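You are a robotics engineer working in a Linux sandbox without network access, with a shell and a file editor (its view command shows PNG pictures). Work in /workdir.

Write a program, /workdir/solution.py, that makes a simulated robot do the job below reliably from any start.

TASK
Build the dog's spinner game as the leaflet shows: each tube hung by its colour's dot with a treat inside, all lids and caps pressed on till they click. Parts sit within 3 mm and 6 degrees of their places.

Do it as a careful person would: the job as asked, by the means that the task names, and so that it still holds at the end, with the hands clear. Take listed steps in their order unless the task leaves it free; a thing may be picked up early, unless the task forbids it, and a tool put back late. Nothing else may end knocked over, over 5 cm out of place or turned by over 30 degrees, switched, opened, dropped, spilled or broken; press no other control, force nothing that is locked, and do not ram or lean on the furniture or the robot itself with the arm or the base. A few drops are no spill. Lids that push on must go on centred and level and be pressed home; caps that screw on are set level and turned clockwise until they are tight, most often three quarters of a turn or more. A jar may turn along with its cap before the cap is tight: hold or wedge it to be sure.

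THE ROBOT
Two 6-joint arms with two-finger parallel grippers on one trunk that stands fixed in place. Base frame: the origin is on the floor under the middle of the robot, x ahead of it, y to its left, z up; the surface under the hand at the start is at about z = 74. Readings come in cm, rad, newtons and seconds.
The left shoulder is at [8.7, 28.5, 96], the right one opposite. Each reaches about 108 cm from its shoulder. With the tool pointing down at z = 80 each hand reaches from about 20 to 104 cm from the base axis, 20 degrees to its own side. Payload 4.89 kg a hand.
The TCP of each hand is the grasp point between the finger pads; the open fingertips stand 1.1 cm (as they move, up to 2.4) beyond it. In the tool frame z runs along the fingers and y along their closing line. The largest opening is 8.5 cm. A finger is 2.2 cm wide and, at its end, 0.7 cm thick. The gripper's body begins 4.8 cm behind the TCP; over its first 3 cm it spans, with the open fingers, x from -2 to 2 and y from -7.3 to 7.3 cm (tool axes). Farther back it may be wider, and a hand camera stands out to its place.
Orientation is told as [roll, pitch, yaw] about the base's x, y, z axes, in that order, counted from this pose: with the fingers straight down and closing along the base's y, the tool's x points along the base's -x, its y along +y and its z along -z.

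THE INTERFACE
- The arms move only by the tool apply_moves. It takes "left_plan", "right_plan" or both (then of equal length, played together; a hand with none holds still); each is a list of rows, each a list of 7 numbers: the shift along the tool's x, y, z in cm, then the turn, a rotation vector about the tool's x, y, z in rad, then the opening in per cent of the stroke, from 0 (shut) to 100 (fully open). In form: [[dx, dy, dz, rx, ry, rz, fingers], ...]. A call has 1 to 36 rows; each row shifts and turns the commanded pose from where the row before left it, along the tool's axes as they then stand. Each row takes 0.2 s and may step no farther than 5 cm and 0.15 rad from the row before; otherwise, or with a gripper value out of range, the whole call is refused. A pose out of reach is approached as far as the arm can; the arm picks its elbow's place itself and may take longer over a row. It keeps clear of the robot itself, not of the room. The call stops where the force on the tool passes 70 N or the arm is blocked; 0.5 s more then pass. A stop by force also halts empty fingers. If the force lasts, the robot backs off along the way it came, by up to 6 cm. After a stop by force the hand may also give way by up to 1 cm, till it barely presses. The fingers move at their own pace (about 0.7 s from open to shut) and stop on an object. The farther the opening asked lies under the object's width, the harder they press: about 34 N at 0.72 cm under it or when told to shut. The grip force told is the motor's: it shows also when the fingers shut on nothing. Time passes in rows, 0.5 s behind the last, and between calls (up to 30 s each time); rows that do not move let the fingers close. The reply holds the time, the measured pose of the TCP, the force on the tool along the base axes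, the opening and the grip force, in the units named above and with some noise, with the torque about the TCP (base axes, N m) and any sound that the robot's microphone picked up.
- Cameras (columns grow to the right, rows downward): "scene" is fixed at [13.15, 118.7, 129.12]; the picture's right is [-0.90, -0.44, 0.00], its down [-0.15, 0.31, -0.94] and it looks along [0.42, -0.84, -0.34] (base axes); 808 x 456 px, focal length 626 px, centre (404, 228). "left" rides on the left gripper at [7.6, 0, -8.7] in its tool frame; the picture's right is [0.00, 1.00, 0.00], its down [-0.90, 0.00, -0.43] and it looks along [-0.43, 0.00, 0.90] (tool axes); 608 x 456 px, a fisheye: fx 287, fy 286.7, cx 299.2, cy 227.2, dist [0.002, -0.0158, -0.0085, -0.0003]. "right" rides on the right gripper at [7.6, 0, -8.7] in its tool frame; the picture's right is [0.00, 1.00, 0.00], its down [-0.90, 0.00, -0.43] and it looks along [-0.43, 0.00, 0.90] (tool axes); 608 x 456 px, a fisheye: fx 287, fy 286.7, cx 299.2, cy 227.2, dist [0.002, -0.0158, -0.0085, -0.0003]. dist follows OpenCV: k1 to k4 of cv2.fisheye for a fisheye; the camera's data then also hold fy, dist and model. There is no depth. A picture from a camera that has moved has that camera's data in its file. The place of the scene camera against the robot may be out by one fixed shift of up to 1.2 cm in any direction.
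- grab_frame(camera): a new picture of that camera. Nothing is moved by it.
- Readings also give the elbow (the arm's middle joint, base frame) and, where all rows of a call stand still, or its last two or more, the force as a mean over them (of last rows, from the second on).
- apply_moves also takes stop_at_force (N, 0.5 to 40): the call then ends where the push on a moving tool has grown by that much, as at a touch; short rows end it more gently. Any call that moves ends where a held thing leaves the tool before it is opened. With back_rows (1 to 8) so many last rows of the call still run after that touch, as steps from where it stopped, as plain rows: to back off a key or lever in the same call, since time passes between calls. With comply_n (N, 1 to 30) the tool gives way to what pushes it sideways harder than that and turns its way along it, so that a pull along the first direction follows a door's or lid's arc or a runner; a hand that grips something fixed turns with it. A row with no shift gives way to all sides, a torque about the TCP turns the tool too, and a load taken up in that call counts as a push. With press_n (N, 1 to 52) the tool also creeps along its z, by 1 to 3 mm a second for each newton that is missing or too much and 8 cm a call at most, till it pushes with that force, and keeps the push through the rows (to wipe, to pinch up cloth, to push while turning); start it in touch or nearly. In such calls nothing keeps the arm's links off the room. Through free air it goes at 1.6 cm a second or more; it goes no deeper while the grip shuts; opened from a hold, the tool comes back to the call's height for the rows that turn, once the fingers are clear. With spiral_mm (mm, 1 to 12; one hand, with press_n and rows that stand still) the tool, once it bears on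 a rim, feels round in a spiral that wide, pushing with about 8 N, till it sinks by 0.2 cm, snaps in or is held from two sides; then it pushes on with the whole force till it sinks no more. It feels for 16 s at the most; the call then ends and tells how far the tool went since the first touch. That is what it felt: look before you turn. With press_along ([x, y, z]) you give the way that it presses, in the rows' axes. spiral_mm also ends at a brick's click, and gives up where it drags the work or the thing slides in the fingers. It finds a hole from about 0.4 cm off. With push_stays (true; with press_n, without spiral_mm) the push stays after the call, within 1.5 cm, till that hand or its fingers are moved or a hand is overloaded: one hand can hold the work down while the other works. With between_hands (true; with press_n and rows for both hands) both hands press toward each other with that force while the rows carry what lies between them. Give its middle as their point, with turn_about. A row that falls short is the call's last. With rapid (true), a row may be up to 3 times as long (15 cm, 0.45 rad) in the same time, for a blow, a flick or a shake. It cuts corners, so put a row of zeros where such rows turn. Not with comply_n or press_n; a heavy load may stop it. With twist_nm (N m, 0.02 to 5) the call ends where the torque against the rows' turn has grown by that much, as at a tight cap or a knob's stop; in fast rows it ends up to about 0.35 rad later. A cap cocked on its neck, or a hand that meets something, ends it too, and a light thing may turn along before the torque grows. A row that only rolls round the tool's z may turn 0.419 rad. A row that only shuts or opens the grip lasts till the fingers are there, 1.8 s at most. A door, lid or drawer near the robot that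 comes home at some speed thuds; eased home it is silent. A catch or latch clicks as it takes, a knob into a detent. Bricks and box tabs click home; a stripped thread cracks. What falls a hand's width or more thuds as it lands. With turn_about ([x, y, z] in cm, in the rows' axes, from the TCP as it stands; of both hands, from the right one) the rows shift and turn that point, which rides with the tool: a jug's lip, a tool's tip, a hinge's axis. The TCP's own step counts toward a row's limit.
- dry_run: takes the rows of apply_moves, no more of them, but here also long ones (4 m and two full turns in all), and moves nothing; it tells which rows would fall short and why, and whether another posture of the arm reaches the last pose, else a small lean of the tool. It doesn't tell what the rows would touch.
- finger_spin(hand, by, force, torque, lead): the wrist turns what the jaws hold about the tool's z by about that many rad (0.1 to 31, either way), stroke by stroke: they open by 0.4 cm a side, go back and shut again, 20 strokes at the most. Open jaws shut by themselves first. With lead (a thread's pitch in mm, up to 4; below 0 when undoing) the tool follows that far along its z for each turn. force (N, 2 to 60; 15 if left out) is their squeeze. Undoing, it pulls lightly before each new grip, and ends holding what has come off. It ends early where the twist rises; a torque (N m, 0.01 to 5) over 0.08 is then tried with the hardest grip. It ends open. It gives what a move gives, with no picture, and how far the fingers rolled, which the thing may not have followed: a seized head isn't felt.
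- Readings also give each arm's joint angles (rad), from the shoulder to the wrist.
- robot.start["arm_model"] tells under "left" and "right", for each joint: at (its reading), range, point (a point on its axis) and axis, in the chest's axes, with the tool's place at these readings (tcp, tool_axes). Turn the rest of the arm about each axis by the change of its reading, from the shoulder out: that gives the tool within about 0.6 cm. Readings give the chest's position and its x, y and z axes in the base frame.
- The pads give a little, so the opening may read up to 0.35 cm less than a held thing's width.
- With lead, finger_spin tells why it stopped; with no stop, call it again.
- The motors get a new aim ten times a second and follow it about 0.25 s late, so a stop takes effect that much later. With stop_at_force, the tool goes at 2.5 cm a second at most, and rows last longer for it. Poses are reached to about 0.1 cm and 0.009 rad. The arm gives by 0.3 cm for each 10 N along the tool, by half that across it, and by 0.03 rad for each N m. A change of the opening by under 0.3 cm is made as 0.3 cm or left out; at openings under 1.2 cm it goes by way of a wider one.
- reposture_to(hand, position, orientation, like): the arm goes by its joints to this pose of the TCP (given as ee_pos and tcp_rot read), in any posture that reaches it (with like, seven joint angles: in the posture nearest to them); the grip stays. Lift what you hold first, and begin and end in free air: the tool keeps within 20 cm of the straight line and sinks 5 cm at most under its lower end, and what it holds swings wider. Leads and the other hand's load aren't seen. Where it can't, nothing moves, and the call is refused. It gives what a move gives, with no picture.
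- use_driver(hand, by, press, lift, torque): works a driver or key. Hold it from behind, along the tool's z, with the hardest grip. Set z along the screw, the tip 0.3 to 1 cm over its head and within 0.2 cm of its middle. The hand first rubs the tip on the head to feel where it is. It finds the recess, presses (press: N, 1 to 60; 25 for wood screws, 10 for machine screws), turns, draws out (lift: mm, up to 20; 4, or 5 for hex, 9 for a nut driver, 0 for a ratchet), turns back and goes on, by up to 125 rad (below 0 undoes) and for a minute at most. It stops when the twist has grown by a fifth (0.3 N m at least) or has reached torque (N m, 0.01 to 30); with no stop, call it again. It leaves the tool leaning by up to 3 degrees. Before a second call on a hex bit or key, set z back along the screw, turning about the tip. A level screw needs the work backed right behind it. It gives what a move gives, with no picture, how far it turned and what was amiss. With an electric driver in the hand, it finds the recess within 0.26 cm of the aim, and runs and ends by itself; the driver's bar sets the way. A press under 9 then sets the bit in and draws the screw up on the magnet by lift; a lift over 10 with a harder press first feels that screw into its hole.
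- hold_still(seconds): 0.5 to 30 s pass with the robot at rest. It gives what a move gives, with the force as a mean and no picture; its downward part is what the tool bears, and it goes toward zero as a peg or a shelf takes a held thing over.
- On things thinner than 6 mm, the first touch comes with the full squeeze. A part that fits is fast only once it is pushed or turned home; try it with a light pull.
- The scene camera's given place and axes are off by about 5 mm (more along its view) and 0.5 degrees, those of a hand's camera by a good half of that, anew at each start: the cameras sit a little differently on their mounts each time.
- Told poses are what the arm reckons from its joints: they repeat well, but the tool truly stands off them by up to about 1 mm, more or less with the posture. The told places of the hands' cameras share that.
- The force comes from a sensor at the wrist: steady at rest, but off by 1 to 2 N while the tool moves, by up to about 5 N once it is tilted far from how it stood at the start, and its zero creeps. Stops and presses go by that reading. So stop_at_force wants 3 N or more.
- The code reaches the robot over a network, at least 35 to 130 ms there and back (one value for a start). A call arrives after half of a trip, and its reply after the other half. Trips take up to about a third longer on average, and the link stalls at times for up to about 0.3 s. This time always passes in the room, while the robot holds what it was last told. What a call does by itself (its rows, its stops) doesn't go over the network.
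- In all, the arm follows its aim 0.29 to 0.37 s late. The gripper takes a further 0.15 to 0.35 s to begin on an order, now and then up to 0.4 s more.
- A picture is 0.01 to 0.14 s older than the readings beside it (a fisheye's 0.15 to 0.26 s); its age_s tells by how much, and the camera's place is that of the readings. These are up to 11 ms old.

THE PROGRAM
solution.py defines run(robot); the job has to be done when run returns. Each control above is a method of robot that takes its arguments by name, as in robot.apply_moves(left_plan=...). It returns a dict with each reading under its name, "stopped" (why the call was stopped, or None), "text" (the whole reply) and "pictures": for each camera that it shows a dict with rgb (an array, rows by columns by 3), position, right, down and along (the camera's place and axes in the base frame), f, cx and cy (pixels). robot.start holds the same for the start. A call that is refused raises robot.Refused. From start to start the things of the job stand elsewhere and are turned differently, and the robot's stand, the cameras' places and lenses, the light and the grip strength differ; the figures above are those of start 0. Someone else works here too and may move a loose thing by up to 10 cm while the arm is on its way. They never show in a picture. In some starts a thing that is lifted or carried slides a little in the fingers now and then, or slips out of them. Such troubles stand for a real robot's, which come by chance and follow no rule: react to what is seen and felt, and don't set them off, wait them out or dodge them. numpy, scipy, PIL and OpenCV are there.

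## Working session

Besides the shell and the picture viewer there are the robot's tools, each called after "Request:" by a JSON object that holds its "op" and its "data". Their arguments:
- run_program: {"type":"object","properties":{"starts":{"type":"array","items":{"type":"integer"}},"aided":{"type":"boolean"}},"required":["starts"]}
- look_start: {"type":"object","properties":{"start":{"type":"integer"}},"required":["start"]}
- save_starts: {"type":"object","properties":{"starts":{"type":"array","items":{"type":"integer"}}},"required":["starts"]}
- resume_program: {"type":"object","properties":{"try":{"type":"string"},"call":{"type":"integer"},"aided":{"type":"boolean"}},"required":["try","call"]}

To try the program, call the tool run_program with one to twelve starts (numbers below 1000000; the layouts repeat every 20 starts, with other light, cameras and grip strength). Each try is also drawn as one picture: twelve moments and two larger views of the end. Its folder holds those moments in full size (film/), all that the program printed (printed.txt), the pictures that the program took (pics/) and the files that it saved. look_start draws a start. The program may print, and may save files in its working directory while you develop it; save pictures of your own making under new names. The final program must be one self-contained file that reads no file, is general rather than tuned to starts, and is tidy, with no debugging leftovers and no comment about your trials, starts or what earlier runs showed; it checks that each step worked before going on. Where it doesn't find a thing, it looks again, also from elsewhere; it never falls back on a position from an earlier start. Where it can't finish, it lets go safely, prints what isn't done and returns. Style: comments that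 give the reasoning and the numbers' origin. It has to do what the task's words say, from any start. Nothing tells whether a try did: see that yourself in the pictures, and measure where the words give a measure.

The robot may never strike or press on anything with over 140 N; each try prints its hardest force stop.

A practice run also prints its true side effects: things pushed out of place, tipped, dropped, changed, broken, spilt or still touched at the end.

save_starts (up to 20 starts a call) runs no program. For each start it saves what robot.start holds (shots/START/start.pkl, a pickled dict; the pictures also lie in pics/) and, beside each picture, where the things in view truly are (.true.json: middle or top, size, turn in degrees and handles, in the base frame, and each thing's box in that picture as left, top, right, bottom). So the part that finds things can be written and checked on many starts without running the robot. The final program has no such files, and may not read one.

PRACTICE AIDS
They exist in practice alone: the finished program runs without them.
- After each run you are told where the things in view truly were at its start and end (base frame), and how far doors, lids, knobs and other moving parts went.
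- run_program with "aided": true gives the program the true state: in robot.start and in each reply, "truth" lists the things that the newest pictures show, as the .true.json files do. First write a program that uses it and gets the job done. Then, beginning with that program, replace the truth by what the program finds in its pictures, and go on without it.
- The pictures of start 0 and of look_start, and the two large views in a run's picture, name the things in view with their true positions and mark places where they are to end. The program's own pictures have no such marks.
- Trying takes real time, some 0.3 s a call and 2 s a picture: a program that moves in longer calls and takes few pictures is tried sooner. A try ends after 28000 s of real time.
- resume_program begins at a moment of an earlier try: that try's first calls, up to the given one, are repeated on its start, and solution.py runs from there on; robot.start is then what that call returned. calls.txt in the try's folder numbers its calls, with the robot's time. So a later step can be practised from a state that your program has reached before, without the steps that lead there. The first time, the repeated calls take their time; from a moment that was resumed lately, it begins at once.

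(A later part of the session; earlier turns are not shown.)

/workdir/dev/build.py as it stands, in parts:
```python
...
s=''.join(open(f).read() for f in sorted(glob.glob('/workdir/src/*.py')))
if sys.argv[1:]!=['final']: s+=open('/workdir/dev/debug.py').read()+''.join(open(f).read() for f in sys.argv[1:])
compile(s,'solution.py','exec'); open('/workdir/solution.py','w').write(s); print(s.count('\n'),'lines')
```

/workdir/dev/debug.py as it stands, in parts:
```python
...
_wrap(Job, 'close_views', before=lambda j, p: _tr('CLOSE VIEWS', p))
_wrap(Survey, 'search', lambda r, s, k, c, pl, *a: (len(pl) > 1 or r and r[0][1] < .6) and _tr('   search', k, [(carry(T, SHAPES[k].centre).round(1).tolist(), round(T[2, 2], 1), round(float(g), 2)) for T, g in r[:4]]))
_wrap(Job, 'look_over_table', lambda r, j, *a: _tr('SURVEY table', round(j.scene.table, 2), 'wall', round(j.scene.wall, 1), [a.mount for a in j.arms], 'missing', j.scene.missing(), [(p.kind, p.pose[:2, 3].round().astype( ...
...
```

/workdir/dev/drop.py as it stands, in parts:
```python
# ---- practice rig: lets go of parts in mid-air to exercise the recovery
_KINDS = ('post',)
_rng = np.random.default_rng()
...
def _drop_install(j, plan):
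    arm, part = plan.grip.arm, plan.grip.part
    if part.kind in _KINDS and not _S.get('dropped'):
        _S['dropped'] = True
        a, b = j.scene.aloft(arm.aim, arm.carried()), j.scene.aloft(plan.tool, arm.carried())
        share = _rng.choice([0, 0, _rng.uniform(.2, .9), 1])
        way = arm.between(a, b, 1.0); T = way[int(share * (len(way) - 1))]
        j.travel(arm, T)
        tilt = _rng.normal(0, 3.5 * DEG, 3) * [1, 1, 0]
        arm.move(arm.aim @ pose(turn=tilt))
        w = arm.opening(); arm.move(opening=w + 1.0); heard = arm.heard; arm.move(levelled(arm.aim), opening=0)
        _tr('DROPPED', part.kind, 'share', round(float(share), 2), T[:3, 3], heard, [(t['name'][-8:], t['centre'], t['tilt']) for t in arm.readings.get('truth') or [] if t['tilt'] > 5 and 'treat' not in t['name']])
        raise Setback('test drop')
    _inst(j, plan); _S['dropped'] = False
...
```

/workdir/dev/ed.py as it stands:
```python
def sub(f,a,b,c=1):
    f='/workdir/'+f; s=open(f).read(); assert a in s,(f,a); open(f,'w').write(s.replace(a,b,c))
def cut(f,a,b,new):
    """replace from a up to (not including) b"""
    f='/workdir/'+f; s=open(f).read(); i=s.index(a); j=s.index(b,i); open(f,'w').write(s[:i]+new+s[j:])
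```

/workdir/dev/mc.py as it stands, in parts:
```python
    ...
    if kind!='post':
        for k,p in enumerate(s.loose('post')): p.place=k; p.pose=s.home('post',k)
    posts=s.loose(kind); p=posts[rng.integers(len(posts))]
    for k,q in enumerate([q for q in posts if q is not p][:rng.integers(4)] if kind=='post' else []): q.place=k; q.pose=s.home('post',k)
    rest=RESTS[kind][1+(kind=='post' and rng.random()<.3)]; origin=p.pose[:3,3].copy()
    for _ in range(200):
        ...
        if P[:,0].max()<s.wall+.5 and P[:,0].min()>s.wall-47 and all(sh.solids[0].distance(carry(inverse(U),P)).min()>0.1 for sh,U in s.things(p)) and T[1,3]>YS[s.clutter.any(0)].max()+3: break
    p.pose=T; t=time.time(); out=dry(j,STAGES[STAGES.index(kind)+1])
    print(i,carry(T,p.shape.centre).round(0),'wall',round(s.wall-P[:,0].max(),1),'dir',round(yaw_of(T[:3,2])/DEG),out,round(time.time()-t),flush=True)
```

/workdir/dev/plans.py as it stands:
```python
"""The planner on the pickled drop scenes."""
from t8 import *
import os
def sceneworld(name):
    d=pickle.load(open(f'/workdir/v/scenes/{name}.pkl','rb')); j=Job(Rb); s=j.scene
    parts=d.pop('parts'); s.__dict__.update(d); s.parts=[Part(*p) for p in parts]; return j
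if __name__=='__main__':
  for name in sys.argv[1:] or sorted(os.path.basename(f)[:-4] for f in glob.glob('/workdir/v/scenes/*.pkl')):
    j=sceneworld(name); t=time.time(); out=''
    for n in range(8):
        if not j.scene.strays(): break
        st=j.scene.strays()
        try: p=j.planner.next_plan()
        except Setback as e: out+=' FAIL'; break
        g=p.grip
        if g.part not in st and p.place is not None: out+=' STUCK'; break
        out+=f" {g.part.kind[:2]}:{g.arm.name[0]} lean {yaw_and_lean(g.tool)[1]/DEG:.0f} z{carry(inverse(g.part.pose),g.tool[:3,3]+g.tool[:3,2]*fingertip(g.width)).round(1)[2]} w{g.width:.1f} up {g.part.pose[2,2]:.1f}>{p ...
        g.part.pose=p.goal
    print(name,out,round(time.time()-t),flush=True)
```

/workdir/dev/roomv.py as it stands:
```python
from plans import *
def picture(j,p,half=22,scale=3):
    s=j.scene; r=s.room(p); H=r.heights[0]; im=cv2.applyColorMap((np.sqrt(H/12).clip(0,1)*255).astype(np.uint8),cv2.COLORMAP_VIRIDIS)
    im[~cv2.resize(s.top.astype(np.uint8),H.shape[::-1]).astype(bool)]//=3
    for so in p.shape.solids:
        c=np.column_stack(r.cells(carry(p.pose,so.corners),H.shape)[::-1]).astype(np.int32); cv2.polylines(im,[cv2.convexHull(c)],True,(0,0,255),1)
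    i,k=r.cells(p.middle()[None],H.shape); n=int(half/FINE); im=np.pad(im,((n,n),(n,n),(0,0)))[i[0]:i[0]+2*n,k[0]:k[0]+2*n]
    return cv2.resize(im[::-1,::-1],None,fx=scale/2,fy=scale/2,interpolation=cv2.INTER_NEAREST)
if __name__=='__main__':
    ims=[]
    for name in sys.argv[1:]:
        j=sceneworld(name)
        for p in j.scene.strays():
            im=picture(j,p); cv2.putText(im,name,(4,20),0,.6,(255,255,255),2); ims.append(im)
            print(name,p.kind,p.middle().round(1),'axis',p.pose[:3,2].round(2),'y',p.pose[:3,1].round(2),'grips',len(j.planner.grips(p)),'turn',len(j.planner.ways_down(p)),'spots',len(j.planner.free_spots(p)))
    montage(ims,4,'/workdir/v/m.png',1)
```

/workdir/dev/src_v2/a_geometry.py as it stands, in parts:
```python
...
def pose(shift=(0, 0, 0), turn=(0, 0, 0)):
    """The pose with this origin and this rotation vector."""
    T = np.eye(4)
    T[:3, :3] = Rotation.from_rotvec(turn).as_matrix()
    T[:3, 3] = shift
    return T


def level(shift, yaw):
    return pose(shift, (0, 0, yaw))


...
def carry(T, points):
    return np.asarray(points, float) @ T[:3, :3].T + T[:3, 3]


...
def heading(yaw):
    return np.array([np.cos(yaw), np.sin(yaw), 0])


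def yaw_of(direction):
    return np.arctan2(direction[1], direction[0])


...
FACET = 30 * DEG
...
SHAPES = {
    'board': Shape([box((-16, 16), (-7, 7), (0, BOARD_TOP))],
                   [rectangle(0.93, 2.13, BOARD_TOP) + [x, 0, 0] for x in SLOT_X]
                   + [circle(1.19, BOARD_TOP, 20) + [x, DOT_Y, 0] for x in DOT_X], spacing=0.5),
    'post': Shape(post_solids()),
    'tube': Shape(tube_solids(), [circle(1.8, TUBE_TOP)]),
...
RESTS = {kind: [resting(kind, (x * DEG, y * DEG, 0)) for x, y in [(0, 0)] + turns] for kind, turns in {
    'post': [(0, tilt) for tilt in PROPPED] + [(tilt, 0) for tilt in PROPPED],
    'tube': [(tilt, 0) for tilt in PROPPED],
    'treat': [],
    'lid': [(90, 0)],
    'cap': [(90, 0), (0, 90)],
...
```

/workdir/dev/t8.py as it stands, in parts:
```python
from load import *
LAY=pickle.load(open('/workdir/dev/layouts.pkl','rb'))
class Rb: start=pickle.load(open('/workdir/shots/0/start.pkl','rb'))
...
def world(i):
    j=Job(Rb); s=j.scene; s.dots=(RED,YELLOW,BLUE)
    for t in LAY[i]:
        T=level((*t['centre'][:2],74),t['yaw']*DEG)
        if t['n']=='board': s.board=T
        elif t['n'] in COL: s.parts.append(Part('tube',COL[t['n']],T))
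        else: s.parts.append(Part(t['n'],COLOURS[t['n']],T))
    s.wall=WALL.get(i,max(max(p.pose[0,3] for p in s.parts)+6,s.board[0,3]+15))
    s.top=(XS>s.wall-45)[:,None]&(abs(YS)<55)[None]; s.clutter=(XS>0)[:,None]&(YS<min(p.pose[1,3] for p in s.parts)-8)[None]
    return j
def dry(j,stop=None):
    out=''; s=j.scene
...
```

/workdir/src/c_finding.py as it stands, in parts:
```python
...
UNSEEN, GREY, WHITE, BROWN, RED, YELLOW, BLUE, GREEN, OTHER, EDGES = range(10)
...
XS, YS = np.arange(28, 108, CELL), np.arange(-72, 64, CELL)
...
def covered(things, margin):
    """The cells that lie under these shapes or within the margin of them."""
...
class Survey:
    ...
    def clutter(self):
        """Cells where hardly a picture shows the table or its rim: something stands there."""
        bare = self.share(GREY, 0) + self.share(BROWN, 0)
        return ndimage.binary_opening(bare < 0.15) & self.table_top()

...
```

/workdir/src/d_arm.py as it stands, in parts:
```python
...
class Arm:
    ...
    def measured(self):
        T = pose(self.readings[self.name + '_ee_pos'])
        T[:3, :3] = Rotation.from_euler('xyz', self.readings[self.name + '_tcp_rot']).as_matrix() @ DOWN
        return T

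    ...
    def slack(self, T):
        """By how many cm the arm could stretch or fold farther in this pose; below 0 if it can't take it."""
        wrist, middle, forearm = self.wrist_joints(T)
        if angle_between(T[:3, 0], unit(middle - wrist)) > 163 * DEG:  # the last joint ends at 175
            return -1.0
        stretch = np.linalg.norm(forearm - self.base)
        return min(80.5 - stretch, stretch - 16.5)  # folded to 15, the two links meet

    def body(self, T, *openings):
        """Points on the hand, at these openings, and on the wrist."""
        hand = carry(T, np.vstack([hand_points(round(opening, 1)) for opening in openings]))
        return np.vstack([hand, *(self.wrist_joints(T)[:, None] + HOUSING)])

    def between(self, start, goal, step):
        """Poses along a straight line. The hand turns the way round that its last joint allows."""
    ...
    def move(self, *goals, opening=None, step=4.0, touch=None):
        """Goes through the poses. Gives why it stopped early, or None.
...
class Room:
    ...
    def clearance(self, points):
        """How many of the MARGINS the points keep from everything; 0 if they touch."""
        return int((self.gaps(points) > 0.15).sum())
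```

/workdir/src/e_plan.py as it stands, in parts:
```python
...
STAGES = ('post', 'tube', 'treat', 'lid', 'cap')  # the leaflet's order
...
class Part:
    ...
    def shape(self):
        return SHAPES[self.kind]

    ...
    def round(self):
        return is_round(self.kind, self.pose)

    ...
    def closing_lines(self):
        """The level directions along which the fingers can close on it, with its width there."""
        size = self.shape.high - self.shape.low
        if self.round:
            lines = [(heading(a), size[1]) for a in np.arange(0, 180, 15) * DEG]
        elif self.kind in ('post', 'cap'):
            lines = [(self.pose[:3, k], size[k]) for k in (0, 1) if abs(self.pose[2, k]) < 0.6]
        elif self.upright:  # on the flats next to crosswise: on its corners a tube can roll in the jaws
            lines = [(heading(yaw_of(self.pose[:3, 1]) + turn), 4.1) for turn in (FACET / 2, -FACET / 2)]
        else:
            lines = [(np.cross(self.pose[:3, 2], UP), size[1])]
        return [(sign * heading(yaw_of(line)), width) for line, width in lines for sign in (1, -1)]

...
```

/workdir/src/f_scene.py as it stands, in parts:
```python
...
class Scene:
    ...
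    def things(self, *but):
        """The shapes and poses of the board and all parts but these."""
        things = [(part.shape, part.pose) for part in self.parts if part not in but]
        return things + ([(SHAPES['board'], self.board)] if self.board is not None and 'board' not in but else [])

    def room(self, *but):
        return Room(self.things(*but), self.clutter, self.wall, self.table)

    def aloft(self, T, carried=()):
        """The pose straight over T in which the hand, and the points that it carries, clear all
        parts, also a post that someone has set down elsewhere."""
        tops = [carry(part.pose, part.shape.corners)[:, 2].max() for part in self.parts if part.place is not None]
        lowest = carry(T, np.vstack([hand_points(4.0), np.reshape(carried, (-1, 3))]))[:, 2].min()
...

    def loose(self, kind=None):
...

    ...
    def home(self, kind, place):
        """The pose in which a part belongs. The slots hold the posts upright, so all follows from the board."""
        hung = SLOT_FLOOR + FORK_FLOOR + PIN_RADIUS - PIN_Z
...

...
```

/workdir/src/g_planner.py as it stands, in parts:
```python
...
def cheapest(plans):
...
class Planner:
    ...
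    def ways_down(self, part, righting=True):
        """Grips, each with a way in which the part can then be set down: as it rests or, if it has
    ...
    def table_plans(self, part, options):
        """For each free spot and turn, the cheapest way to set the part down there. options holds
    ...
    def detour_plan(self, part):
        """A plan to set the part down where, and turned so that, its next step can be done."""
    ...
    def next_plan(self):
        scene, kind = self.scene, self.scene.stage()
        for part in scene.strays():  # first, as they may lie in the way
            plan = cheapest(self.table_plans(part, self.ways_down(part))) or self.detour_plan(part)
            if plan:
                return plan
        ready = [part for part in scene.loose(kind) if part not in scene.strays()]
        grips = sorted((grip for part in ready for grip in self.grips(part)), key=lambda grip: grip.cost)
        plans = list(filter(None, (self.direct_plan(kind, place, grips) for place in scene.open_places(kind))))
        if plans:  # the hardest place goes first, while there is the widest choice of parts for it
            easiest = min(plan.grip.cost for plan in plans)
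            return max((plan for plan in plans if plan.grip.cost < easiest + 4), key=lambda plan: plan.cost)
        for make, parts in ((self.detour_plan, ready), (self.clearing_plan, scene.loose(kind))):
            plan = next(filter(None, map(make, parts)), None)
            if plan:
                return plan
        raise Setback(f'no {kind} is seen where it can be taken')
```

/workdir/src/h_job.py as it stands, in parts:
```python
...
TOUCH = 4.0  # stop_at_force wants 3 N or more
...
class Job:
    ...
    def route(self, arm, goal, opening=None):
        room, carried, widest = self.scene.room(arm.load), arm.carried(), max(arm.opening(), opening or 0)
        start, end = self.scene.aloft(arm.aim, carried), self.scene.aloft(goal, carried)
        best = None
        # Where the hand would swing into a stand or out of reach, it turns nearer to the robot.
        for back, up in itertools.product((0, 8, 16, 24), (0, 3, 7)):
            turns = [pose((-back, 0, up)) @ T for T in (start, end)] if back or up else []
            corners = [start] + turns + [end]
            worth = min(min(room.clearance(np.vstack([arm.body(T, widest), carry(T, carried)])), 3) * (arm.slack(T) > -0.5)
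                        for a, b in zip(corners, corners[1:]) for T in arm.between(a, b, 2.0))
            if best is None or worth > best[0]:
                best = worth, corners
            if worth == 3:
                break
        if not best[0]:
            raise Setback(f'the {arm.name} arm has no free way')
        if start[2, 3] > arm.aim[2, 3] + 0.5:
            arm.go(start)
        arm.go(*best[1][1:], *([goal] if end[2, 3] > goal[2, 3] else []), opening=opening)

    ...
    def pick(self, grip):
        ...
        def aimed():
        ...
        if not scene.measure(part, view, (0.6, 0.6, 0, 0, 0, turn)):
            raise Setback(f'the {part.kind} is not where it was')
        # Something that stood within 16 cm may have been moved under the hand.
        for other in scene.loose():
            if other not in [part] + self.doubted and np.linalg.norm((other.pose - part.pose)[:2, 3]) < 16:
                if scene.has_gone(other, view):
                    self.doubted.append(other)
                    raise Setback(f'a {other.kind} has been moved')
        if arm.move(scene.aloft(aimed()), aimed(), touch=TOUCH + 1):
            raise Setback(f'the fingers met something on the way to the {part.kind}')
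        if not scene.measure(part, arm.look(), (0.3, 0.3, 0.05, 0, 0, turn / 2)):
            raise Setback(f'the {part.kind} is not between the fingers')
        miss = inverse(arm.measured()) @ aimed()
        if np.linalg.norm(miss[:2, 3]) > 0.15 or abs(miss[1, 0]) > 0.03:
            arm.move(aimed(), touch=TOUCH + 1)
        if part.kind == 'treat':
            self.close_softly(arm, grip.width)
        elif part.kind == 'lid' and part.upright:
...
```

```bash
cd /workdir && cat > /tmp/e6.py <<'E'
import sys; sys.path.insert(0,'/workdir/dev')
from ed import *
f='src/g_planner.py'
sub(f,"plan = cheapest(self.table_plans(part, self.ways_down(part))) or self.detour_plan(part)","plan = cheapest([*self.table_plans(part, self.ways_down(part)), self.detour_plan(part)])")
f='src/h_job.py'
cut(f,"        best = None\n        # Where the hand","            if best is None or",'''
        def freedom(T):
            return min(room.clearance(np.vstack([arm.body(T, widest), carry(T, carried)])), 3) * (arm.slack(T) > -0.5)

        best = None
        # Where the hand would swing into a stand or out of reach, it turns nearer to the robot.
        for back, up in itertools.product((0, 8, 16, 24), (0, 3, 7)):
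            turns = [pose((-back, 0, up)) @ T for T in (start, end)] if back or up else []
            corners = [start] + turns + [end]
            # What leant on a stand starts out in touch with it; the way straight back from there is free.
            judged = corners[1:] if back and not freedom(start) else corners
            worth = min(freedom(T) for a, b in zip(judged, judged[1:]) for T in arm.between(a, b, 2.0))
''')
sub(f,'''        if arm.move(scene.aloft(aimed()), aimed(), touch=TOUCH + 1):
            raise Setback''','''        # Beside a fallen part the fingertips may come down on what it lies on; they are deep enough by then.
        met = arm.move(scene.aloft(aimed()), aimed(), touch=TOUCH + 1)
        if met and (part.upright or (arm.measured() - aimed())[2, 3] > 1.5):
            raise Setback''')
E
python3 /tmp/e6.py
cat > dev/mc2.py <<'E'
"""Monte Carlo: one upright part is moved by up to 10 cm when its turn has come; does the planner finish?"""
from t8 import *
rng=np.random.default_rng(int(sys.argv[1])); bad=0
for it in range(int(sys.argv[2])):
    i=rng.integers(20); j=world(i); s=j.scene; kind=STAGES[rng.integers(5)]
    for k in STAGES[:STAGES.index(kind)]:
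        for n,p in enumerate(s.loose(k)):
            n=s.dots.index(p.colour) if k=='tube' else n; p.place=n; p.pose=s.home(k,n)
    ps=s.loose(kind); p=ps[rng.integers(len(ps))]; P0=p.pose.copy()
    for _ in range(500):
        T=pose(rng.uniform(5,10)*heading(rng.uniform(0,6.28)))@P0; P=carry(T,p.shape.points)
        ok=P[:,0].max()<s.wall-.5 and P[:,0].min()>s.wall-45 and T[1,3]>YS[s.clutter.any(0)].max()+3 and T[1,3]<40
        if ok and not (covered([(p.shape,T)],0)&covered(s.things(p),float(sys.argv[3]))).any(): break
    p.pose=T; t=time.time(); out=dry(j,(STAGES+(None,))[STAGES.index(kind)+1])
    if 'FAIL' in out or 'T' in out: print(i,kind,T[:2,3].round(0),'wall',round(s.wall-P[:,0].max(),1),out,round(time.time()-t),flush=True)
E
cd dev; (timeout 500 python3 mc2.py 1 120 1.0 > /tmp/m1.txt 2>&1 & timeout 500 python3 mc.py 2 60 > /tmp/m2.txt 2>&1; wait); cut -c1-150 /tmp/m1.txt; echo; wc -l /tmp/m2.txt; grep -c FAIL /tmp/m2.txt; grep FAIL /tmp/m2.txt | cut -c1-200
```

```text
10 cap [67. 28.] wall 25.1  FAIL no lid is seen where it can be taken 0
6 cap [65. 22.] wall 22.2  FAIL no lid is seen where it can be taken 0
10 lid [56. 36.] wall 35.7  li:l0 FAIL no lid is seen where it can be taken 1
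18 cap [65. 31.] wall 12.6  FAIL no lid is seen where it can be taken 0
16 lid [60. 24.] wall 26.7  li:r2 FAIL no lid is seen where it can be taken 1
9 cap [59. 25.] wall 17.2  FAIL no lid is seen where it can be taken 0
16 lid [59. 28.] wall 28.2  li:l2 FAIL no lid is seen where it can be taken 1
15 cap [92. 34.] wall 0.9  FAIL no lid is seen where it can be taken 0
4 cap [61. 29.] wall 12.3  FAIL no lid is seen where it can be taken 0
4 lid [45. 29.] wall 28.3  li:l0 FAIL no lid is seen where it can be taken 1
6 lid [46. 34.] wall 39.5  li:l0 FAIL no lid is seen where it can be taken 1
5 lid [61. 38.] wall 26.4  li:l0 FAIL no lid is seen where it can be taken 1
1 cap [76. 20.] wall 11.0  FAIL no lid is seen where it can be taken 0
8 cap [86.  6.] wall 0.8  FAIL no lid is seen where it can be taken 0
17 lid [62. 33.] wall 29.7  li:l0 FAIL no lid is seen where it can be taken 1
0 lid [66. 36.] wall 25.7  li:l0 FAIL no lid is seen where it can be taken 1
4 lid [37. 31.] wall 36.7  li:l0 FAIL no lid is seen where it can be taken 1
11 lid [44. 19.] wall 37.6  li:l0 FAIL no lid is seen where it can be taken 1
1 lid [52. 35.] wall 35.5  li:l0 li:l1 FAIL no lid is seen where it can be taken 1
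0 lid [68. 37.] wall 23.7  li:l0 FAIL no lid is seen where it can be taken 1
13 cap [79. 22.] wall 3.8  FAIL no lid is seen where it can be taken 0
18 lid [39. 39.] wall 38.4  li:l0 FAIL no lid is seen where it can be taken 1
5 cap [79.  9.] wall 9.0  FAIL no lid is seen where it can be taken 0
19 cap [80. 16.] wall 1.7  FAIL no lid is seen where it can be taken 0
6 lid [60. 37.] wall 25.5  li:l0 FAIL no lid is seen where it can be taken 1
3 lid [65. 40.] wall 27.1  li:l0 FAIL no lid is seen where it can be taken 1
12 lid [65. 39.] wall 31.8  li:l0 FAIL no lid is seen where it can be taken 1
16 lid [57. 25.] wall 29.7  li:r2 FAIL no lid is seen where it can be taken 1
14 cap [88. 31.] wall 9.2  FAIL no lid is seen where it can be taken 0
5 cap [56. 33.] wall 31.4  FAIL no lid is seen where it can be taken 0
2 lid [51. 39.] wall 30.5  li:l0 FAIL no lid is seen where it can be taken 1
11 cap [77. 20.] wall 4.9  FAIL no lid is seen where it can be taken 0
17 cap [67. 21.] wall 23.7  FAIL no lid is seen where it can be taken 0
16 lid [60. 26.] wall 27.6  li:l2 FAIL no lid is seen where it can be taken 1
7 cap [83. 27.] wall 2.3  FAIL no lid is seen where it can be taken 0
12 cap [94.  1.] wall 3.3  FAIL no lid is seen where it can be taken 0
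3 cap [90. 35.] wall 2.2  FAIL no lid is seen where it can be taken 0
14 cap [62. 10.] wall 34.7  FAIL no lid is seen where it can be taken 0
13 lid [50. 22.] wall 33.0  li:l0 FAIL no lid is seen where it can be taken 1
15 cap [71. 25.] wall 22.0  FAIL no lid is seen where it can be taken 0
9 lid [56. 28.] wall 21.2  li:l0 FAIL no lid is seen where it can be taken 1
18 lid [43. 39.] wall 34.6  li:l0 FAIL no lid is seen where it can be taken 1
1 cap [71. 33.] wall 15.7  FAIL no lid is seen where it can be taken 0
12 cap [63. 27.] wall 34.4  FAIL no lid is seen where it can be taken 0
12 lid [64. 33.] wall 33.6  li:l0 FAIL no lid is seen where it can be taken 1
15 cap [83. 40.] wall 10.2  FAIL no lid is seen where it can be taken 0
9 lid [42. 23.] wall 35.2  li:l0 FAIL no lid is seen where it can be taken 1
10 cap [55.  9.] wall 36.5  FAIL no lid is seen where it can be taken 0
7 cap [55. 27.] wall 30.4  FAIL no lid is seen where it can be taken 0
7 lid [53. 37.] wall 32.7  li:l0 FAIL no lid is seen where it can be taken 1
17 lid [71. 32.] wall 20.1  li:l0 FAIL no lid is seen where it can be taken 1
0 lid [70. 37.] wall 22.2  li:l0 FAIL no lid is seen where it can be taken 1
12 cap [58. 16.] wall 38.8  FAIL no lid is seen where it can be taken 0
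13 cap [58. 26.] wall 24.7  FAIL no lid is seen where it can be taken 0
2 lid [45. 33.] wall 37.1  li:l0 FAIL no lid is seen where it can be taken 1

60 /tmp/m2.txt
3
18 [ 65. -37.  75.] wall 8.3 dir -27  po:l0 po:r1 po:r2 FAIL no post is seen where it can be taken 4
7 [ 85. -13.  76.] wall 0.1 dir 76  po:l0 po:r1 po:r2 tu:rT tu:rT FAIL no post is seen where it can be taken 4
1 [ 64. -58.  75.] wall 19.9 dir -31  po:r0 po:r1 po:r2w FAIL no post is seen where it can be taken 3
```

```bash
cd /workdir && python3 - <<'E'
import sys; sys.path.insert(0,'/workdir/dev')
from ed import *
sub('dev/t8.py',"    return j\n","""    r=np.random.default_rng(int(i))
    while len(s.loose('lid'))<3:
        T=level((r.uniform(s.wall-38,s.wall-5),r.uniform(12,38),74),0)
        if not (covered([(SHAPES['lid'],T)],0)&covered(s.things(),2.5)).any(): s.parts.append(Part('lid',WHITE,T))
    return j
""")
sub('dev/mc.py',"p.pose=T; t=time.time(); out=dry(j,STAGES[STAGES.index(kind)+1])","""p.pose=T; t=time.time(); out=dry(j,(STAGES+(None,))[STAGES.index(kind)+1])
    if 'FAIL' in out:
        d=dict(s.__dict__); d['parts']=[(q.kind,q.colour,q.pose,q.place) for q in s.parts]; pickle.dump(d,open(f'/workdir/v/scenes/mc{sys.argv[1]}_{it}.pkl','wb')); out+=f' mc{sys.argv[1]}_{it}'""")
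sub('dev/mc.py',"        for k,p in enumerate(s.loose('post')): p.place=k; p.pose=s.home('post',k)\n","""        for k in STAGES[:STAGES.index(kind)]:
            for n,p in enumerate(s.loose(k)): n=s.dots.index(p.colour) if k=='tube' else n; p.place=n; p.pose=s.home(k,n)
""")
sub('dev/mc.py',"rest=RESTS[kind][1+(kind=='post' and rng.random()<.3)];","rest=RESTS[kind][1+5*(kind=='post' and rng.random()<.3)] if kind in('post','tube') else pose((0,0,SHAPES[kind].high[2]),(np.pi,0,0));")
E
cd dev; (timeout 550 python3 mc2.py 1 200 1.0 > /tmp/m1.txt 2>&1 & timeout 550 python3 mc.py 2 90 > /tmp/m2.txt 2>&1; wait); cut -c1-150 /tmp/m1.txt; echo; wc -l /tmp/m2.txt; grep FAIL /tmp/m2.txt | cut -c1-200; python3 roomv.py $(grep -o 'mc2_[0-9]*' /tmp/m2.txt)
```

```text
0 tube [ 91. -17.] wall 1.0  tu:r0 tu:r2 FAIL no tube is seen where it can be taken 1
11 cap [63. 29.] wall 19.3  ca:l0 ca:l1 ca:l2 ca:lT ca:l3 3
11 cap [63. 29.] wall 19.1  ca:l0 ca:l1 ca:l2 ca:lT ca:l3 3
13 tube [ 65. -31.] wall 18.5  tu:r2 tr:rT FAIL no tube is seen where it can be taken 3
15 cap [76. 24.] wall 17.2  ca:r3 ca:l0 ca:l1 ca:lT ca:l2 3

77 /tmp/m2.txt
18 [ 65. -37.  75.] wall 8.3 dir -27  po:l0 po:r1 po:r2 FAIL no post is seen where it can be taken mc2_2 4
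18 [ 64. -37.  75.] wall 9.5 dir -147  po:r2 FAIL no post is seen where it can be taken mc2_64 2
mc2_2 post [ 65.4 -36.6  74.9] axis [ 0.89 -0.46  0.  ] y [0.46 0.89 0.  ] grips 0 turn 0 spots 8
mc2_64 post [ 64.3 -37.2  74.9] axis [-0.84 -0.54  0.  ] y [ 0.54 -0.84  0.  ] grips 0 turn 0 spots 8
```

View /workdir/v/m.png

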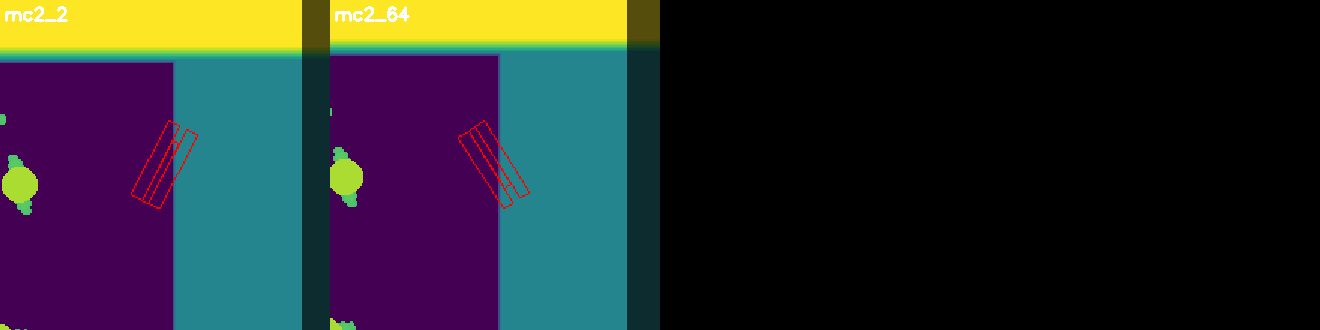

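```bash
cd /workdir && python3 - <<'E'
import sys; sys.path.insert(0,'/workdir/dev')
from ed import *
sub('src/e_plan.py',"""        elif self.upright:  # on the flats next to crosswise: on its corners a tube can roll in the jaws
            lines = [(heading(yaw_of(self.pose[:3, 1]) + turn), 4.1) for turn in (FACET / 2, -FACET / 2)]""",
"""        elif self.upright:  # on the flats that are clear of the pins: on its corners a tube can roll in the jaws
            lines = [(heading(yaw_of(self.pose[:3, 1]) + flat * FACET), 4.1) for flat in (0.5, -0.5, 1.5, -1.5)]""")
sub('dev/mc2.py',"    if 'FAIL' in out or","""    if 'FAIL' in out:
        d=dict(s.__dict__); d['parts']=[(q.kind,q.colour,q.pose,q.place) for q in s.parts]; pickle.dump(d,open(f'/workdir/v/scenes/mv{sys.argv[1]}_{it}.pkl','wb')); out+=f' mv{sys.argv[1]}_{it}'
    if 'FAIL' in out or""")
E
cd dev; (timeout 550 python3 mc2.py 1 300 1.0 > /tmp/m1.txt 2>&1 & (timeout 200 python3 mc.py 3 25 tube; timeout 150 python3 mc.py 3 12 lid;  timeout 150 python3 mc.py 3 12 cap) > /tmp/m2.txt 2>&1; wait); cut -c1-150 /tmp/m1.txt; echo; cut -c1-130 /tmp/m2.txt
```

```text
0 tube [ 91. -17.] wall 1.0  tu:r0 tu:r2 tu:rT/18(8) tu:r1 3
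11 cap [63. 29.] wall 19.3  ca:l0 ca:l1 ca:l2 ca:lT ca:l3 4
11 cap [63. 29.] wall 19.1  ca:l0 ca:l1 ca:l2 ca:lT ca:l3 3
13 tube [ 65. -31.] wall 18.5  tu:r2 tu:rT tu:r1 tu:r0 4
15 cap [76. 24.] wall 17.2  ca:r3 ca:l0 ca:l1 ca:lT ca:l2 3

16 [ 54. -39.  76.] wall 32.5 dir -106  tu:rT/35(5) tu:r0 tu:r1 tu:r2 4
15 [ 69. -29.  76.] wall 21.1 dir 15  tu:rT(6) tu:rT/35(6) tu:r1/10 tu:l0 tu:r2 7
18 [ 69. -18.  76.] wall 5.7 dir 23  tu:rT(7) tu:rT(5) tu:lT/35(5) tu:l0 tu:r1 tu:r2 9
0 [ 57. -21.  76.] wall 32.9 dir -172  tu:rT/35(4) tu:r0 tu:r1 tu:r2 4
9 [ 54. -38.  76.] wall 21.3 dir -57  tu:rT/35(5) tu:r2 tu:r0 tu:r1 4
12 [95. -5. 76.] wall 0.0 dir 147  tu:rT/-26(10) tu:rT/35(5) tu:r0/18 tu:r1/10 tu:r2 6
0 [ 67. -20.  76.] wall 22.8 dir -144  tu:rT/35(5) tu:r0 tu:r2 tu:r1 4
13 [ 65. -28.  76.] wall 15.4 dir 161  tu:rT(5) tu:rT/35(4) tu:r0 tu:r1 tu:r2 7
15 [ 79. -25.  76.] wall 11.9 dir 112  tu:rT(5) tu:rT/35(4) tu:r1/10 tu:r0/10 tu:r2 6
7 [ 74. -27.  76.] wall 9.2 dir -25  tu:rT(7) tu:rT/-45(7) tu:r1 tu:r0 tu:r2 6
0 [ 64. -26.  76.] wall 26.6 dir -119  tu:rT/35(5) tu:r0 tu:r2 tu:r1 4
9 [ 58. -35.  76.] wall 17.3 dir -103  tu:rT/35(5) tu:r2 tu:r0 tu:r1 4
19 [ 58. -44.  76.] wall 21.2 dir -167  tu:rT/35(5) tu:r1 tu:r0 tu:r2 4
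6 [ 57. -23.  76.] wall 26.9 dir -59  tu:rT(7) tu:rT/-45(7) tu:r2 tu:r0 tu:r1 7
5 [ 59. -28.  76.] wall 26.2 dir -71  tu:rT/35(5) tu:r0 tu:r2 tu:r1 4
5 [ 48. -13.  76.] wall 36.5 dir 151  tu:rT/35(5) tu:r2 tu:r0 tu:r1 4
16 [ 48. -29.  76.] wall 37.8 dir 83  tu:rT/35(5) tu:r2 tu:r0 tu:r1 4
19 [ 70. -43.  76.] wall 10.3 dir -83  tu:rT/35(5) tu:r1 tu:r0 tu:r2 4
12 [95. -6. 76.] wall -0.3 dir 50  tu:rT/18(7) tu:rT/35(5) tu:r0/18 tu:r1/10 tu:r2 6
19 [ 75. -39.  76.] wall 4.3 dir 36  tu:rT(8) tu:rT(7) tu:rT/-45(7) tu:r1 tu:r0 tu:r2 9
14 [ 96. -22.  76.] wall -0.2 dir 56  tu:rT/10(9) tu:rT/-45(7) tu:l2/10 tu:r1/10 tu:r0/10 6
17 [ 85. -13.  76.] wall 4.7 dir -115  tu:rT(5) tu:rT/35(4) tu:r2 tu:r0 tu:r1 6
8 [ 69. -31.  76.] wall 15.6 dir 32  tu:rT(5) tu:rT/35(5) tu:r0 tu:r2 tu:r1 7
5 [ 57. -28.  76.] wall 28.2 dir -45  tu:rT/35(5) tu:r0 tu:r2 tu:r1 4
15 [ 82. -29.  76.] wall 8.5 dir -90  tu:rT/35(5) tu:r0/10 tu:r1 tu:r2 4
16 [56. 33. 75.] wall 30.9 dir 119  li:lT/35(4) li:lT/35(4) li:l2 li:l0 li:l1 13
0 [54. 43. 75.] wall 38.2 dir -33  li:lT/35(4) li:lT/35(4) li:l0 li:l1 li:l2 12
13 [55. 41. 75.] wall 27.5 dir 96  li:lT/35(4) li:lT/35(4) li:l0 li:l1 li:l2 12
8 [53. 32. 75.] wall 34.3 dir -106  li:lT(4) li:lT(4) li:lT/35(4) li:lT/35(4) li:r2 li:l0 li:l1 21
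15 [57. 49. 75.] wall 35.6 dir 121  li:lT(4) li:lT/35(4) li:lT/35(4) li:l0 li:l1 li:l2 19
4 [45. 25. 75.] wall 29.2 dir 164  li:lT/35(5) li:rT/35(4) li:l0 li:l1 li:r2 10
10 [88. 39. 75.] wall 4.2 dir -115  li:lT(4) li:lT/35(4) li:lT/35(4) li:l0 li:l1 li:l2 16
18 [37. 42. 75.] wall 39.8 dir 177  li:lT/35(5) li:lT(5) li:lT/35(5) li:l0 li:l1 li:l2 14
5 [71. 31. 75.] wall 16.2 dir 147  li:lT(4) li:lT/35(4) li:lT/35(4) li:l0 li:l1 li:l2 18
16 [84. 23. 75.] wall 3.1 dir 119  ca:lT/35(5) ca:lT/35(5) ca:r3 ca:l0 ca:l1 ca:l2 6
0 [74. 36. 75.] wall 17.5 dir -33  ca:lT/35(5) ca:lT/35(4) ca:l0 ca:l1 ca:l2 ca:l3 6
13 [41. 20. 75.] wall 41.7 dir 175  ca:lT(4) ca:lT/35(4) ca:lT/35(4) ca:l0 ca:l1 ca:l2 ca:r3/18(4) 8
15 [57. 37. 75.] wall 35.1 dir 161  ca:lT/35(5) ca:lT/35(4) ca:r3 ca:l0 ca:l1 ca:l2 6
17 [81. 38. 75.] wall 10.4 dir 121  ca:lT/35(5) ca:lT/35(4) ca:l3 ca:l0 ca:l1 ca:l2 5
4 [61. 40. 75.] wall 12.2 dir 148  ca:lT(5) ca:lT/35(4) ca:lT(4) ca:lT/35(4) ca:l0 ca:l1 ca:l2 ca:l3 10
10 [59. 27. 75.] wall 32.5 dir 17  ca:lT/35(5) ca:lT/35(5) ca:l3 ca:l0 ca:l1 ca:l2 6
9 [46. 21. 75.] wall 30.3 dir -134  ca:lT/35(5) ca:lT/35(5) ca:l0 ca:l1 ca:l2 ca:l3/18(4) 6
7 [87. 13. 75.] wall 0.2 dir 83  ca:l0 ca:l1 ca:l2 FAIL no cap is seen where it can be taken mc3_8 3
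7 [80. 13. 75.] wall 5.4 dir -137  ca:lT(6) ca:lT/35(5) ca:lT/35(5) ca:l0 ca:l1 ca:l2 ca:l3 7
2 [66. 28. 75.] wall 16.0 dir 131  ca:lT/35(5) ca:lT/35(4) ca:l0 ca:l1 ca:l2 ca:l3(4) 4
18 [77. 39. 75.] wall 0.1 dir -179  ca:lT/35(5) ca:lT(4) ca:lT/35(4) ca:l0 ca:l1 ca:l2 ca:l3 5
```

```bash
cd /workdir && python3 - <<'E'
import sys; sys.path.insert(0,'/workdir/dev')
from ed import *
sub('dev/debug.py',"lambda r, s, k, c, pl, *a: (len(pl) > 1 or r and r[0][1] < .6)","lambda r, s, k, c, pl, o, e: (e or r and r[0][1] < .6)")
sub('dev/debug.py',"round(T[2, 2], 1), round(float(g), 2))","round(float(T[2, 2]), 1), round(float(g), 2))")
sub('dev/drop.py',"_KINDS = ('post',)","_KINDS = ('post', 'tube')")
sub('dev/drop.py',"_rng.choice([0, 0, _rng.uniform(.2, .9), 1])","_rng.uniform(0, 1)")
E
python3 dev/build.py dev/drop.py
```

```text
1996 lines
```

Request:
{"op": "run_program", "data": {"starts": [56,57,58,59], "aided": true}}

```text
start 56: the program ran to its end; ended at 1888 s after 908 calls; force stops 0; side effects: wj blue tube on the floor; picture: runs/035_start56/film.png
truly, at the start (base frame, cm): spinner board middle [70.9, -8.6, 75.3], turned -91.0 degrees; forked post middle [69.8, -51.2, 79.6], turned 109.0 degrees; forked post middle [56.7, -41.2, 79.6], turned 151.0 degrees; forked post middle [75.6, -45.1, 79.6], turned 149.0 degrees; forked post middle [85.3, -32.9, 79.6], turned 5.0 degrees; red tube middle [63.2, -33.7, 78.6], turned 82.0 degrees; treat ball middle [53.1, -5.5, 75.1], turned 35.0 degrees; yellow tube middle [74.4, -31.7, 78.6], turned -73.0 degrees; treat ball middle [47.5, 2.9, 75.1], turned -49.0 degrees; blue tube middle [52.2, -29.4, 78.6], turned 30.0 degrees; treat ball middle [82.0, -20.7, 75.1], turned -33.0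 degrees; post cap middle [83.2, 11.6, 74.8], turned 127.0 degrees; post cap middle [71.0, 13.7, 74.8], turned -134.0 degrees; post cap middle [51.4, 9.5, 74.8], turned 53.0 degrees; post cap middle [59.4, 14.0, 74.8], turned -74.0 degrees; tube lid middle [55.3, 20.8, 74.7], turned -28.0 degrees
truly, at the end (base frame, cm): spinner board middle [70.9, -8.7, 75.3], turned -91.0 degrees; forked post middle [71.0, -4.7, 80.6], turned -92.0 degrees; forked post middle [70.8, -12.5, 80.6], turned -92.0 degrees; forked post middle [71.2, 3.0, 80.6], turned 89.0 degrees; forked post middle [70.6, -20.4, 80.6], turned -91.0 degrees; red tube middle [71.0, -0.9, 83.0], turned 88.0 degrees; treat ball middle [53.1, -5.5, 75.1], turned 35.0 degrees; yellow tube middle [70.9, -8.6, 83.0], turned -92.0 degrees; treat ball middle [47.5, 2.9, 75.1], turned -49.0 degrees; blue tube middle [19.0, -64.2, 2.1], turned -135.0 degrees; treat ball middle [84.4, -38.7, 75.1], turned -138.0 degrees; post cap middle [83.2, 11.6, 74.8], turned 127.0 degrees; post cap middle [71.0, 13.7, 74.8], turned -134.0 degrees; post cap middle [51.4, 9.5, 74.8], turned 53.0 degrees; post cap middle [59.4, 14.0, 74.8], turned -74.0 degrees; tube lid middle [55.3, 20.8, 74.7], turned -28.0 degrees
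Looking again: test drop
Looking again: the right arm did not arrive: stopped in row 4 (right hand): the held thing left the tool; the commanded pose is now the measured one
Looking again: test drop
Looking again: test drop
Looking again: test drop
Looking again: test drop
Looking again: test drop
Looking again: no tube is seen where it can be taken
Looking again: no tube is seen where it can be taken
Looking again: no tube is seen where it can be taken
Looking again: no tube is seen where it can be taken
Looking again: no tube is seen where it can be taken
Looking again: no tube is seen where it can be taken
Not done: tube 3 is not in its place; treat 1 is not in its place; treat 2 is not in its place; treat 3 is not in its place; lid 1 is not in its place; lid 2 is not in its place; lid 3 is not in its place; cap 1 is not in its place; cap 2 is not in its place; cap 3 is not in its place; cap 4 is not in its place

start 57: the program ran to its end; ended at 2144 s after 926 calls; force stops 0; side effects: wj blue tube on the floor; wj post3 was dropped, not set down; wj post1 was dropped, not set down; wj post4 was dropped, not set down; wj post2 was dropped, not set down; picture: runs/035_start57/film.png
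truly, at the start (base frame, cm): spinner board middle [73.6, 0.0, 75.3], turned -91.0 degrees; forked post middle [72.9, -37.7, 79.6], turned -174.0 degrees; forked post middle [80.8, -32.2, 79.6], turned 50.0 degrees; forked post middle [68.2, -42.7, 79.6], turned 171.0 degrees; forked post middle [63.0, -24.7, 79.6], turned 29.0 degrees; red tube middle [70.2, -23.2, 78.6], turned -91.0 degrees; treat ball middle [59.4, 8.9, 75.1], turned -34.0 degrees; yellow tube middle [87.8, -17.2, 78.6], turned -65.0 degrees; treat ball middle [64.9, 20.5, 75.1], turned -9.0 degrees; blue tube middle [57.5, -19.0, 78.6], turned 90.0 degrees; treat ball middle [55.3, -12.2, 75.1], turned 117.0 degrees; post cap middle [87.1, 13.6, 74.8], turned 142.0 degrees; post cap middle [86.1, 26.5, 74.8], turned -58.0 degrees; post cap middle [77.7, 26.3, 74.8], turned 129.0 degrees; post cap middle [58.1, 23.2, 74.8], turned -104.0 degrees; tube lid middle [66.7, 28.1, 74.7], turned 161.0 degrees
truly, at the end (base frame, cm): spinner board middle [73.6, 0.0, 75.3], turned -91.0 degrees; forked post middle [73.4, -11.7, 80.6], turned 89.0 degrees; forked post middle [73.8, 11.7, 80.6], turned 89.0 degrees; forked post middle [73.5, -3.9, 80.6], turned -91.0 degrees; forked post middle [73.7, 4.0, 80.6], turned 89.0 degrees; red tube middle [73.7, 7.8, 83.0], turned -91.0 degrees; treat ball middle [59.4, 8.9, 75.1], turned -34.0 degrees; yellow tube middle [70.8, -30.9, 76.1], turned -65.0 degrees; treat ball middle [64.9, 20.5, 75.1], turned -9.0 degrees; blue tube middle [61.0, -34.2, 2.1], turned 9.0 degrees; treat ball middle [55.3, -12.2, 75.1], turned 117.0 degrees; post cap middle [87.1, 13.6, 74.8], turned 142.0 degrees; post cap middle [86.1, 26.5, 74.8], turned -58.0 degrees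; post cap middle [77.7, 26.3, 74.8], turned 129.0 degrees; post cap middle [58.1, 23.2, 74.8], turned -104.0 degrees; tube lid middle [66.7, 28.1, 74.7], turned 161.0 degrees
Looking again: test drop
Looking again: test drop
Looking again: test drop
Looking again: the right arm did not arrive: stopped in row 5 (right hand): the held thing left the tool; the commanded pose is now the measured one
Looking again: test drop
Looking again: the right arm did not arrive: stopped in row 5 (right hand): the held thing left the tool; the commanded pose is now the measured one
Looking again: test drop
Looking again: the right arm did not arrive: stopped in row 5 (right hand): the held thing left the tool; the commanded pose is now the measured one
Looking again: test drop
Looking again: no tube is seen where it can be taken
Looking again: no tube is seen where it can be taken
Looking again: no tube is seen where it can be taken
Looking again: no tube is seen where it can be taken
Looking again: no tube is seen where it can be taken
Not done: tube 2 is not in its place; tube 3 is not in its place; treat 1 is not in its place; treat 2 is not in its place; treat 3 is not in its place; lid 1 is not in its place; lid 2 is not in its place; lid 3 is not in its place; cap 1 is not in its place; cap 2 is not in its place; cap 3 is not in its place; cap 4 is not in its place

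start 58: the program ran to its end; ended at 2688 s after 1228 calls; force stops 0; side effects: wj treat3 on the floor; picture: runs/035_start58/film.png
truly, at the start (base frame, cm): spinner board middle [56.0, 8.3, 75.3], turned -88.0 degrees; forked post middle [62.1, -23.7, 79.6], turned -106.0 degrees; forked post middle [64.4, -30.3, 79.6], turned 78.0 degrees; forked post middle [68.3, 1.4, 79.6], turned 101.0 degrees; forked post middle [45.7, -25.7, 79.6], turned 13.0 degrees; red tube middle [62.7, -17.3, 78.6], turned 13.0 degrees; treat ball middle [38.6, 4.2, 75.1], turned 127.0 degrees; yellow tube middle [71.9, -11.5, 78.6], turned 81.0 degrees; treat ball middle [70.9, 20.3, 75.1], turned -19.0 degrees; blue tube middle [41.7, -14.7, 78.6], turned -73.0 degrees; treat ball middle [39.5, -6.3, 75.1], turned 43.0 degrees; post cap middle [72.3, 28.3, 74.8], turned -24.0 degrees; post cap middle [72.3, 36.0, 74.8], turned 35.0 degrees; post cap middle [58.0, 31.8, 74.8], turned -83.0 degrees; post cap middle [50.7, 38.0, 74.8], turned 134.0 degrees; tube lid middle [41.7, 46.8, 74.7], turned 55.0 degrees
truly, at the end (base frame, cm): spinner board middle [55.8, 8.3, 75.3], turned -87.0 degrees; forked post middle [56.3, -3.8, 80.6], turned 93.0 degrees; forked post middle [55.9, 4.4, 80.6], turned 92.0 degrees; forked post middle [55.2, 19.9, 80.6], turned 93.0 degrees; forked post middle [55.6, 12.1, 80.6], turned 93.0 degrees; red tube middle [55.4, 15.9, 83.0], turned 93.0 degrees; treat ball middle [38.6, 4.2, 75.1], turned 127.0 degrees; yellow tube middle [55.8, 8.2, 83.0], turned 93.0 degrees; treat ball middle [70.9, 20.3, 75.1], turned -19.0 degrees; blue tube middle [55.0, 0.7, 84.7], turned -93.0 degrees; post cap middle [72.3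, 28.3, 74.8], turned -24.0 degrees; post cap middle [72.3, 36.0, 74.8], turned 35.0 degrees; post cap middle [58.0, 31.8, 74.8], turned -83.0 degrees; post cap middle [50.7, 38.0, 74.8], turned 134.0 degrees; tube lid middle [41.7, 46.8, 74.7], turned 55.0 degrees; tube lid middle [62.9, 38.0, 74.7], turned 22.0 degrees
Looking again: test drop
Looking again: test drop
Looking again: test drop
Looking again: test drop
Looking again: the right arm did not arrive: stopped in row 5 (right hand): the held thing left the tool; the commanded pose is now the measured one
Looking again: test drop
Looking again: no tube is seen where it can be taken
Looking again: no tube is seen where it can be taken
Looking again: no tube is seen where it can be taken
Looking again: no tube is seen where it can be taken
Looking again: no tube is seen where it can be taken
Looking again: no tube is seen where it can be taken
Not done: tube 3 is not in its place; treat 1 is not in its place; treat 2 is not in its place; treat 3 is not in its place; lid 1 is not in its place; lid 2 is not in its place; lid 3 is not in its place; cap 1 is not in its place; cap 2 is not in its place; cap 3 is not in its place; cap 4 is not in its place

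start 59: the program ran to its end; ended at 1989 s after 929 calls; force stops 0; side effects: wj blue tube on the floor; picture: runs/035_start59/film.png
truly, at the start (base frame, cm): spinner board middle [65.2, -10.0, 75.3], turned 92.0 degrees; forked post middle [78.4, -24.2, 79.6], turned -81.0 degrees; forked post middle [77.7, -29.8, 79.6], turned -127.0 degrees; forked post middle [46.3, -23.0, 79.6], turned 49.0 degrees; forked post middle [68.8, -44.3, 79.6], turned 2.0 degrees; red tube middle [54.9, -33.4, 78.6], turned 2.0 degrees; treat ball middle [42.1, -11.4, 75.1], turned 6.0 degrees; yellow tube middle [68.9, -35.6, 78.6], turned -52.0 degrees; treat ball middle [76.0, -13.7, 75.1], turned 9.0 degrees; blue tube middle [43.7, -34.1, 78.6], turned 15.0 degrees; treat ball middle [45.2, -4.0, 75.1], turned 41.0 degrees; post cap middle [72.2, 12.5, 74.8], turned -145.0 degrees; post cap middle [73.0, 21.8, 74.8], turned 59.0 degrees; post cap middle [46.0, 7.5, 74.8], turned -109.0 degrees; post cap middle [55.6, 12.2, 74.8], turned -69.0 degrees; tube lid middle [50.2, 29.1, 74.7], turned -138.0 degrees
truly, at the end (base frame, cm): spinner board middle [65.2, -10.2, 75.3], turned 92.0 degrees; forked post middle [65.0, -6.3, 80.6], turned 92.0 degrees; forked post middle [65.3, -14.2, 80.6], turned -88.0 degrees; forked post middle [64.7, 1.5, 80.6], turned 92.0 degrees; forked post middle [65.6, -21.9, 80.6], turned 92.0 degrees; red tube middle [65.5, -18.1, 83.0], turned -88.0 degrees; treat ball middle [44.6, -8.3, 75.1], turned -104.0 degrees; yellow tube middle [65.2, -10.1, 83.0], turned -88.0 degrees; treat ball middle [76.0, -13.7, 75.1], turned 9.0 degrees; blue tube middle [29.0, 2.1, 2.1], turned -4.0 degrees; treat ball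 middle [43.0, -3.3, 75.1], turned 77.0 degrees; post cap middle [72.2, 12.5, 74.8], turned -145.0 degrees; post cap middle [73.0, 21.8, 74.8], turned 59.0 degrees; post cap middle [44.6, 8.0, 74.8], turned -117.0 degrees; post cap middle [55.6, 12.2, 74.8], turned -69.0 degrees; tube lid middle [50.2, 29.1, 74.7], turned -138.0 degrees
Looking again: the right arm did not arrive: stopped in row 4 (right hand): the held thing left the tool; the commanded pose is now the measured one
Looking again: test drop
Looking again: test drop
Looking again: test drop
Looking again: the left arm did not arrive: stopped in row 5 (left hand): the held thing left the tool; the commanded pose is now the measured one
Looking again: the right arm did not arrive: stopped in row 5 (right hand): the held thing left the tool; the commanded pose is now the measured one
Looking again: the tube does not go in
Looking again: test drop
Looking again: test drop
Looking again: no tube is seen where it can be taken
Looking again: no tube is seen where it can be taken
Looking again: no tube is seen where it can be taken
Looking again: no tube is seen where it can be taken
Looking again: no tube is seen where it can be taken
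Not done: tube 3 is not in its place; treat 1 is not in its place; treat 2 is not in its place; treat 3 is not in its place; lid 1 is not in its place; lid 2 is not in its place; lid 3 is not in its place; cap 1 is not in its place; cap 2 is not in its place; cap 3 is not in its place; cap 4 is not in its place
```

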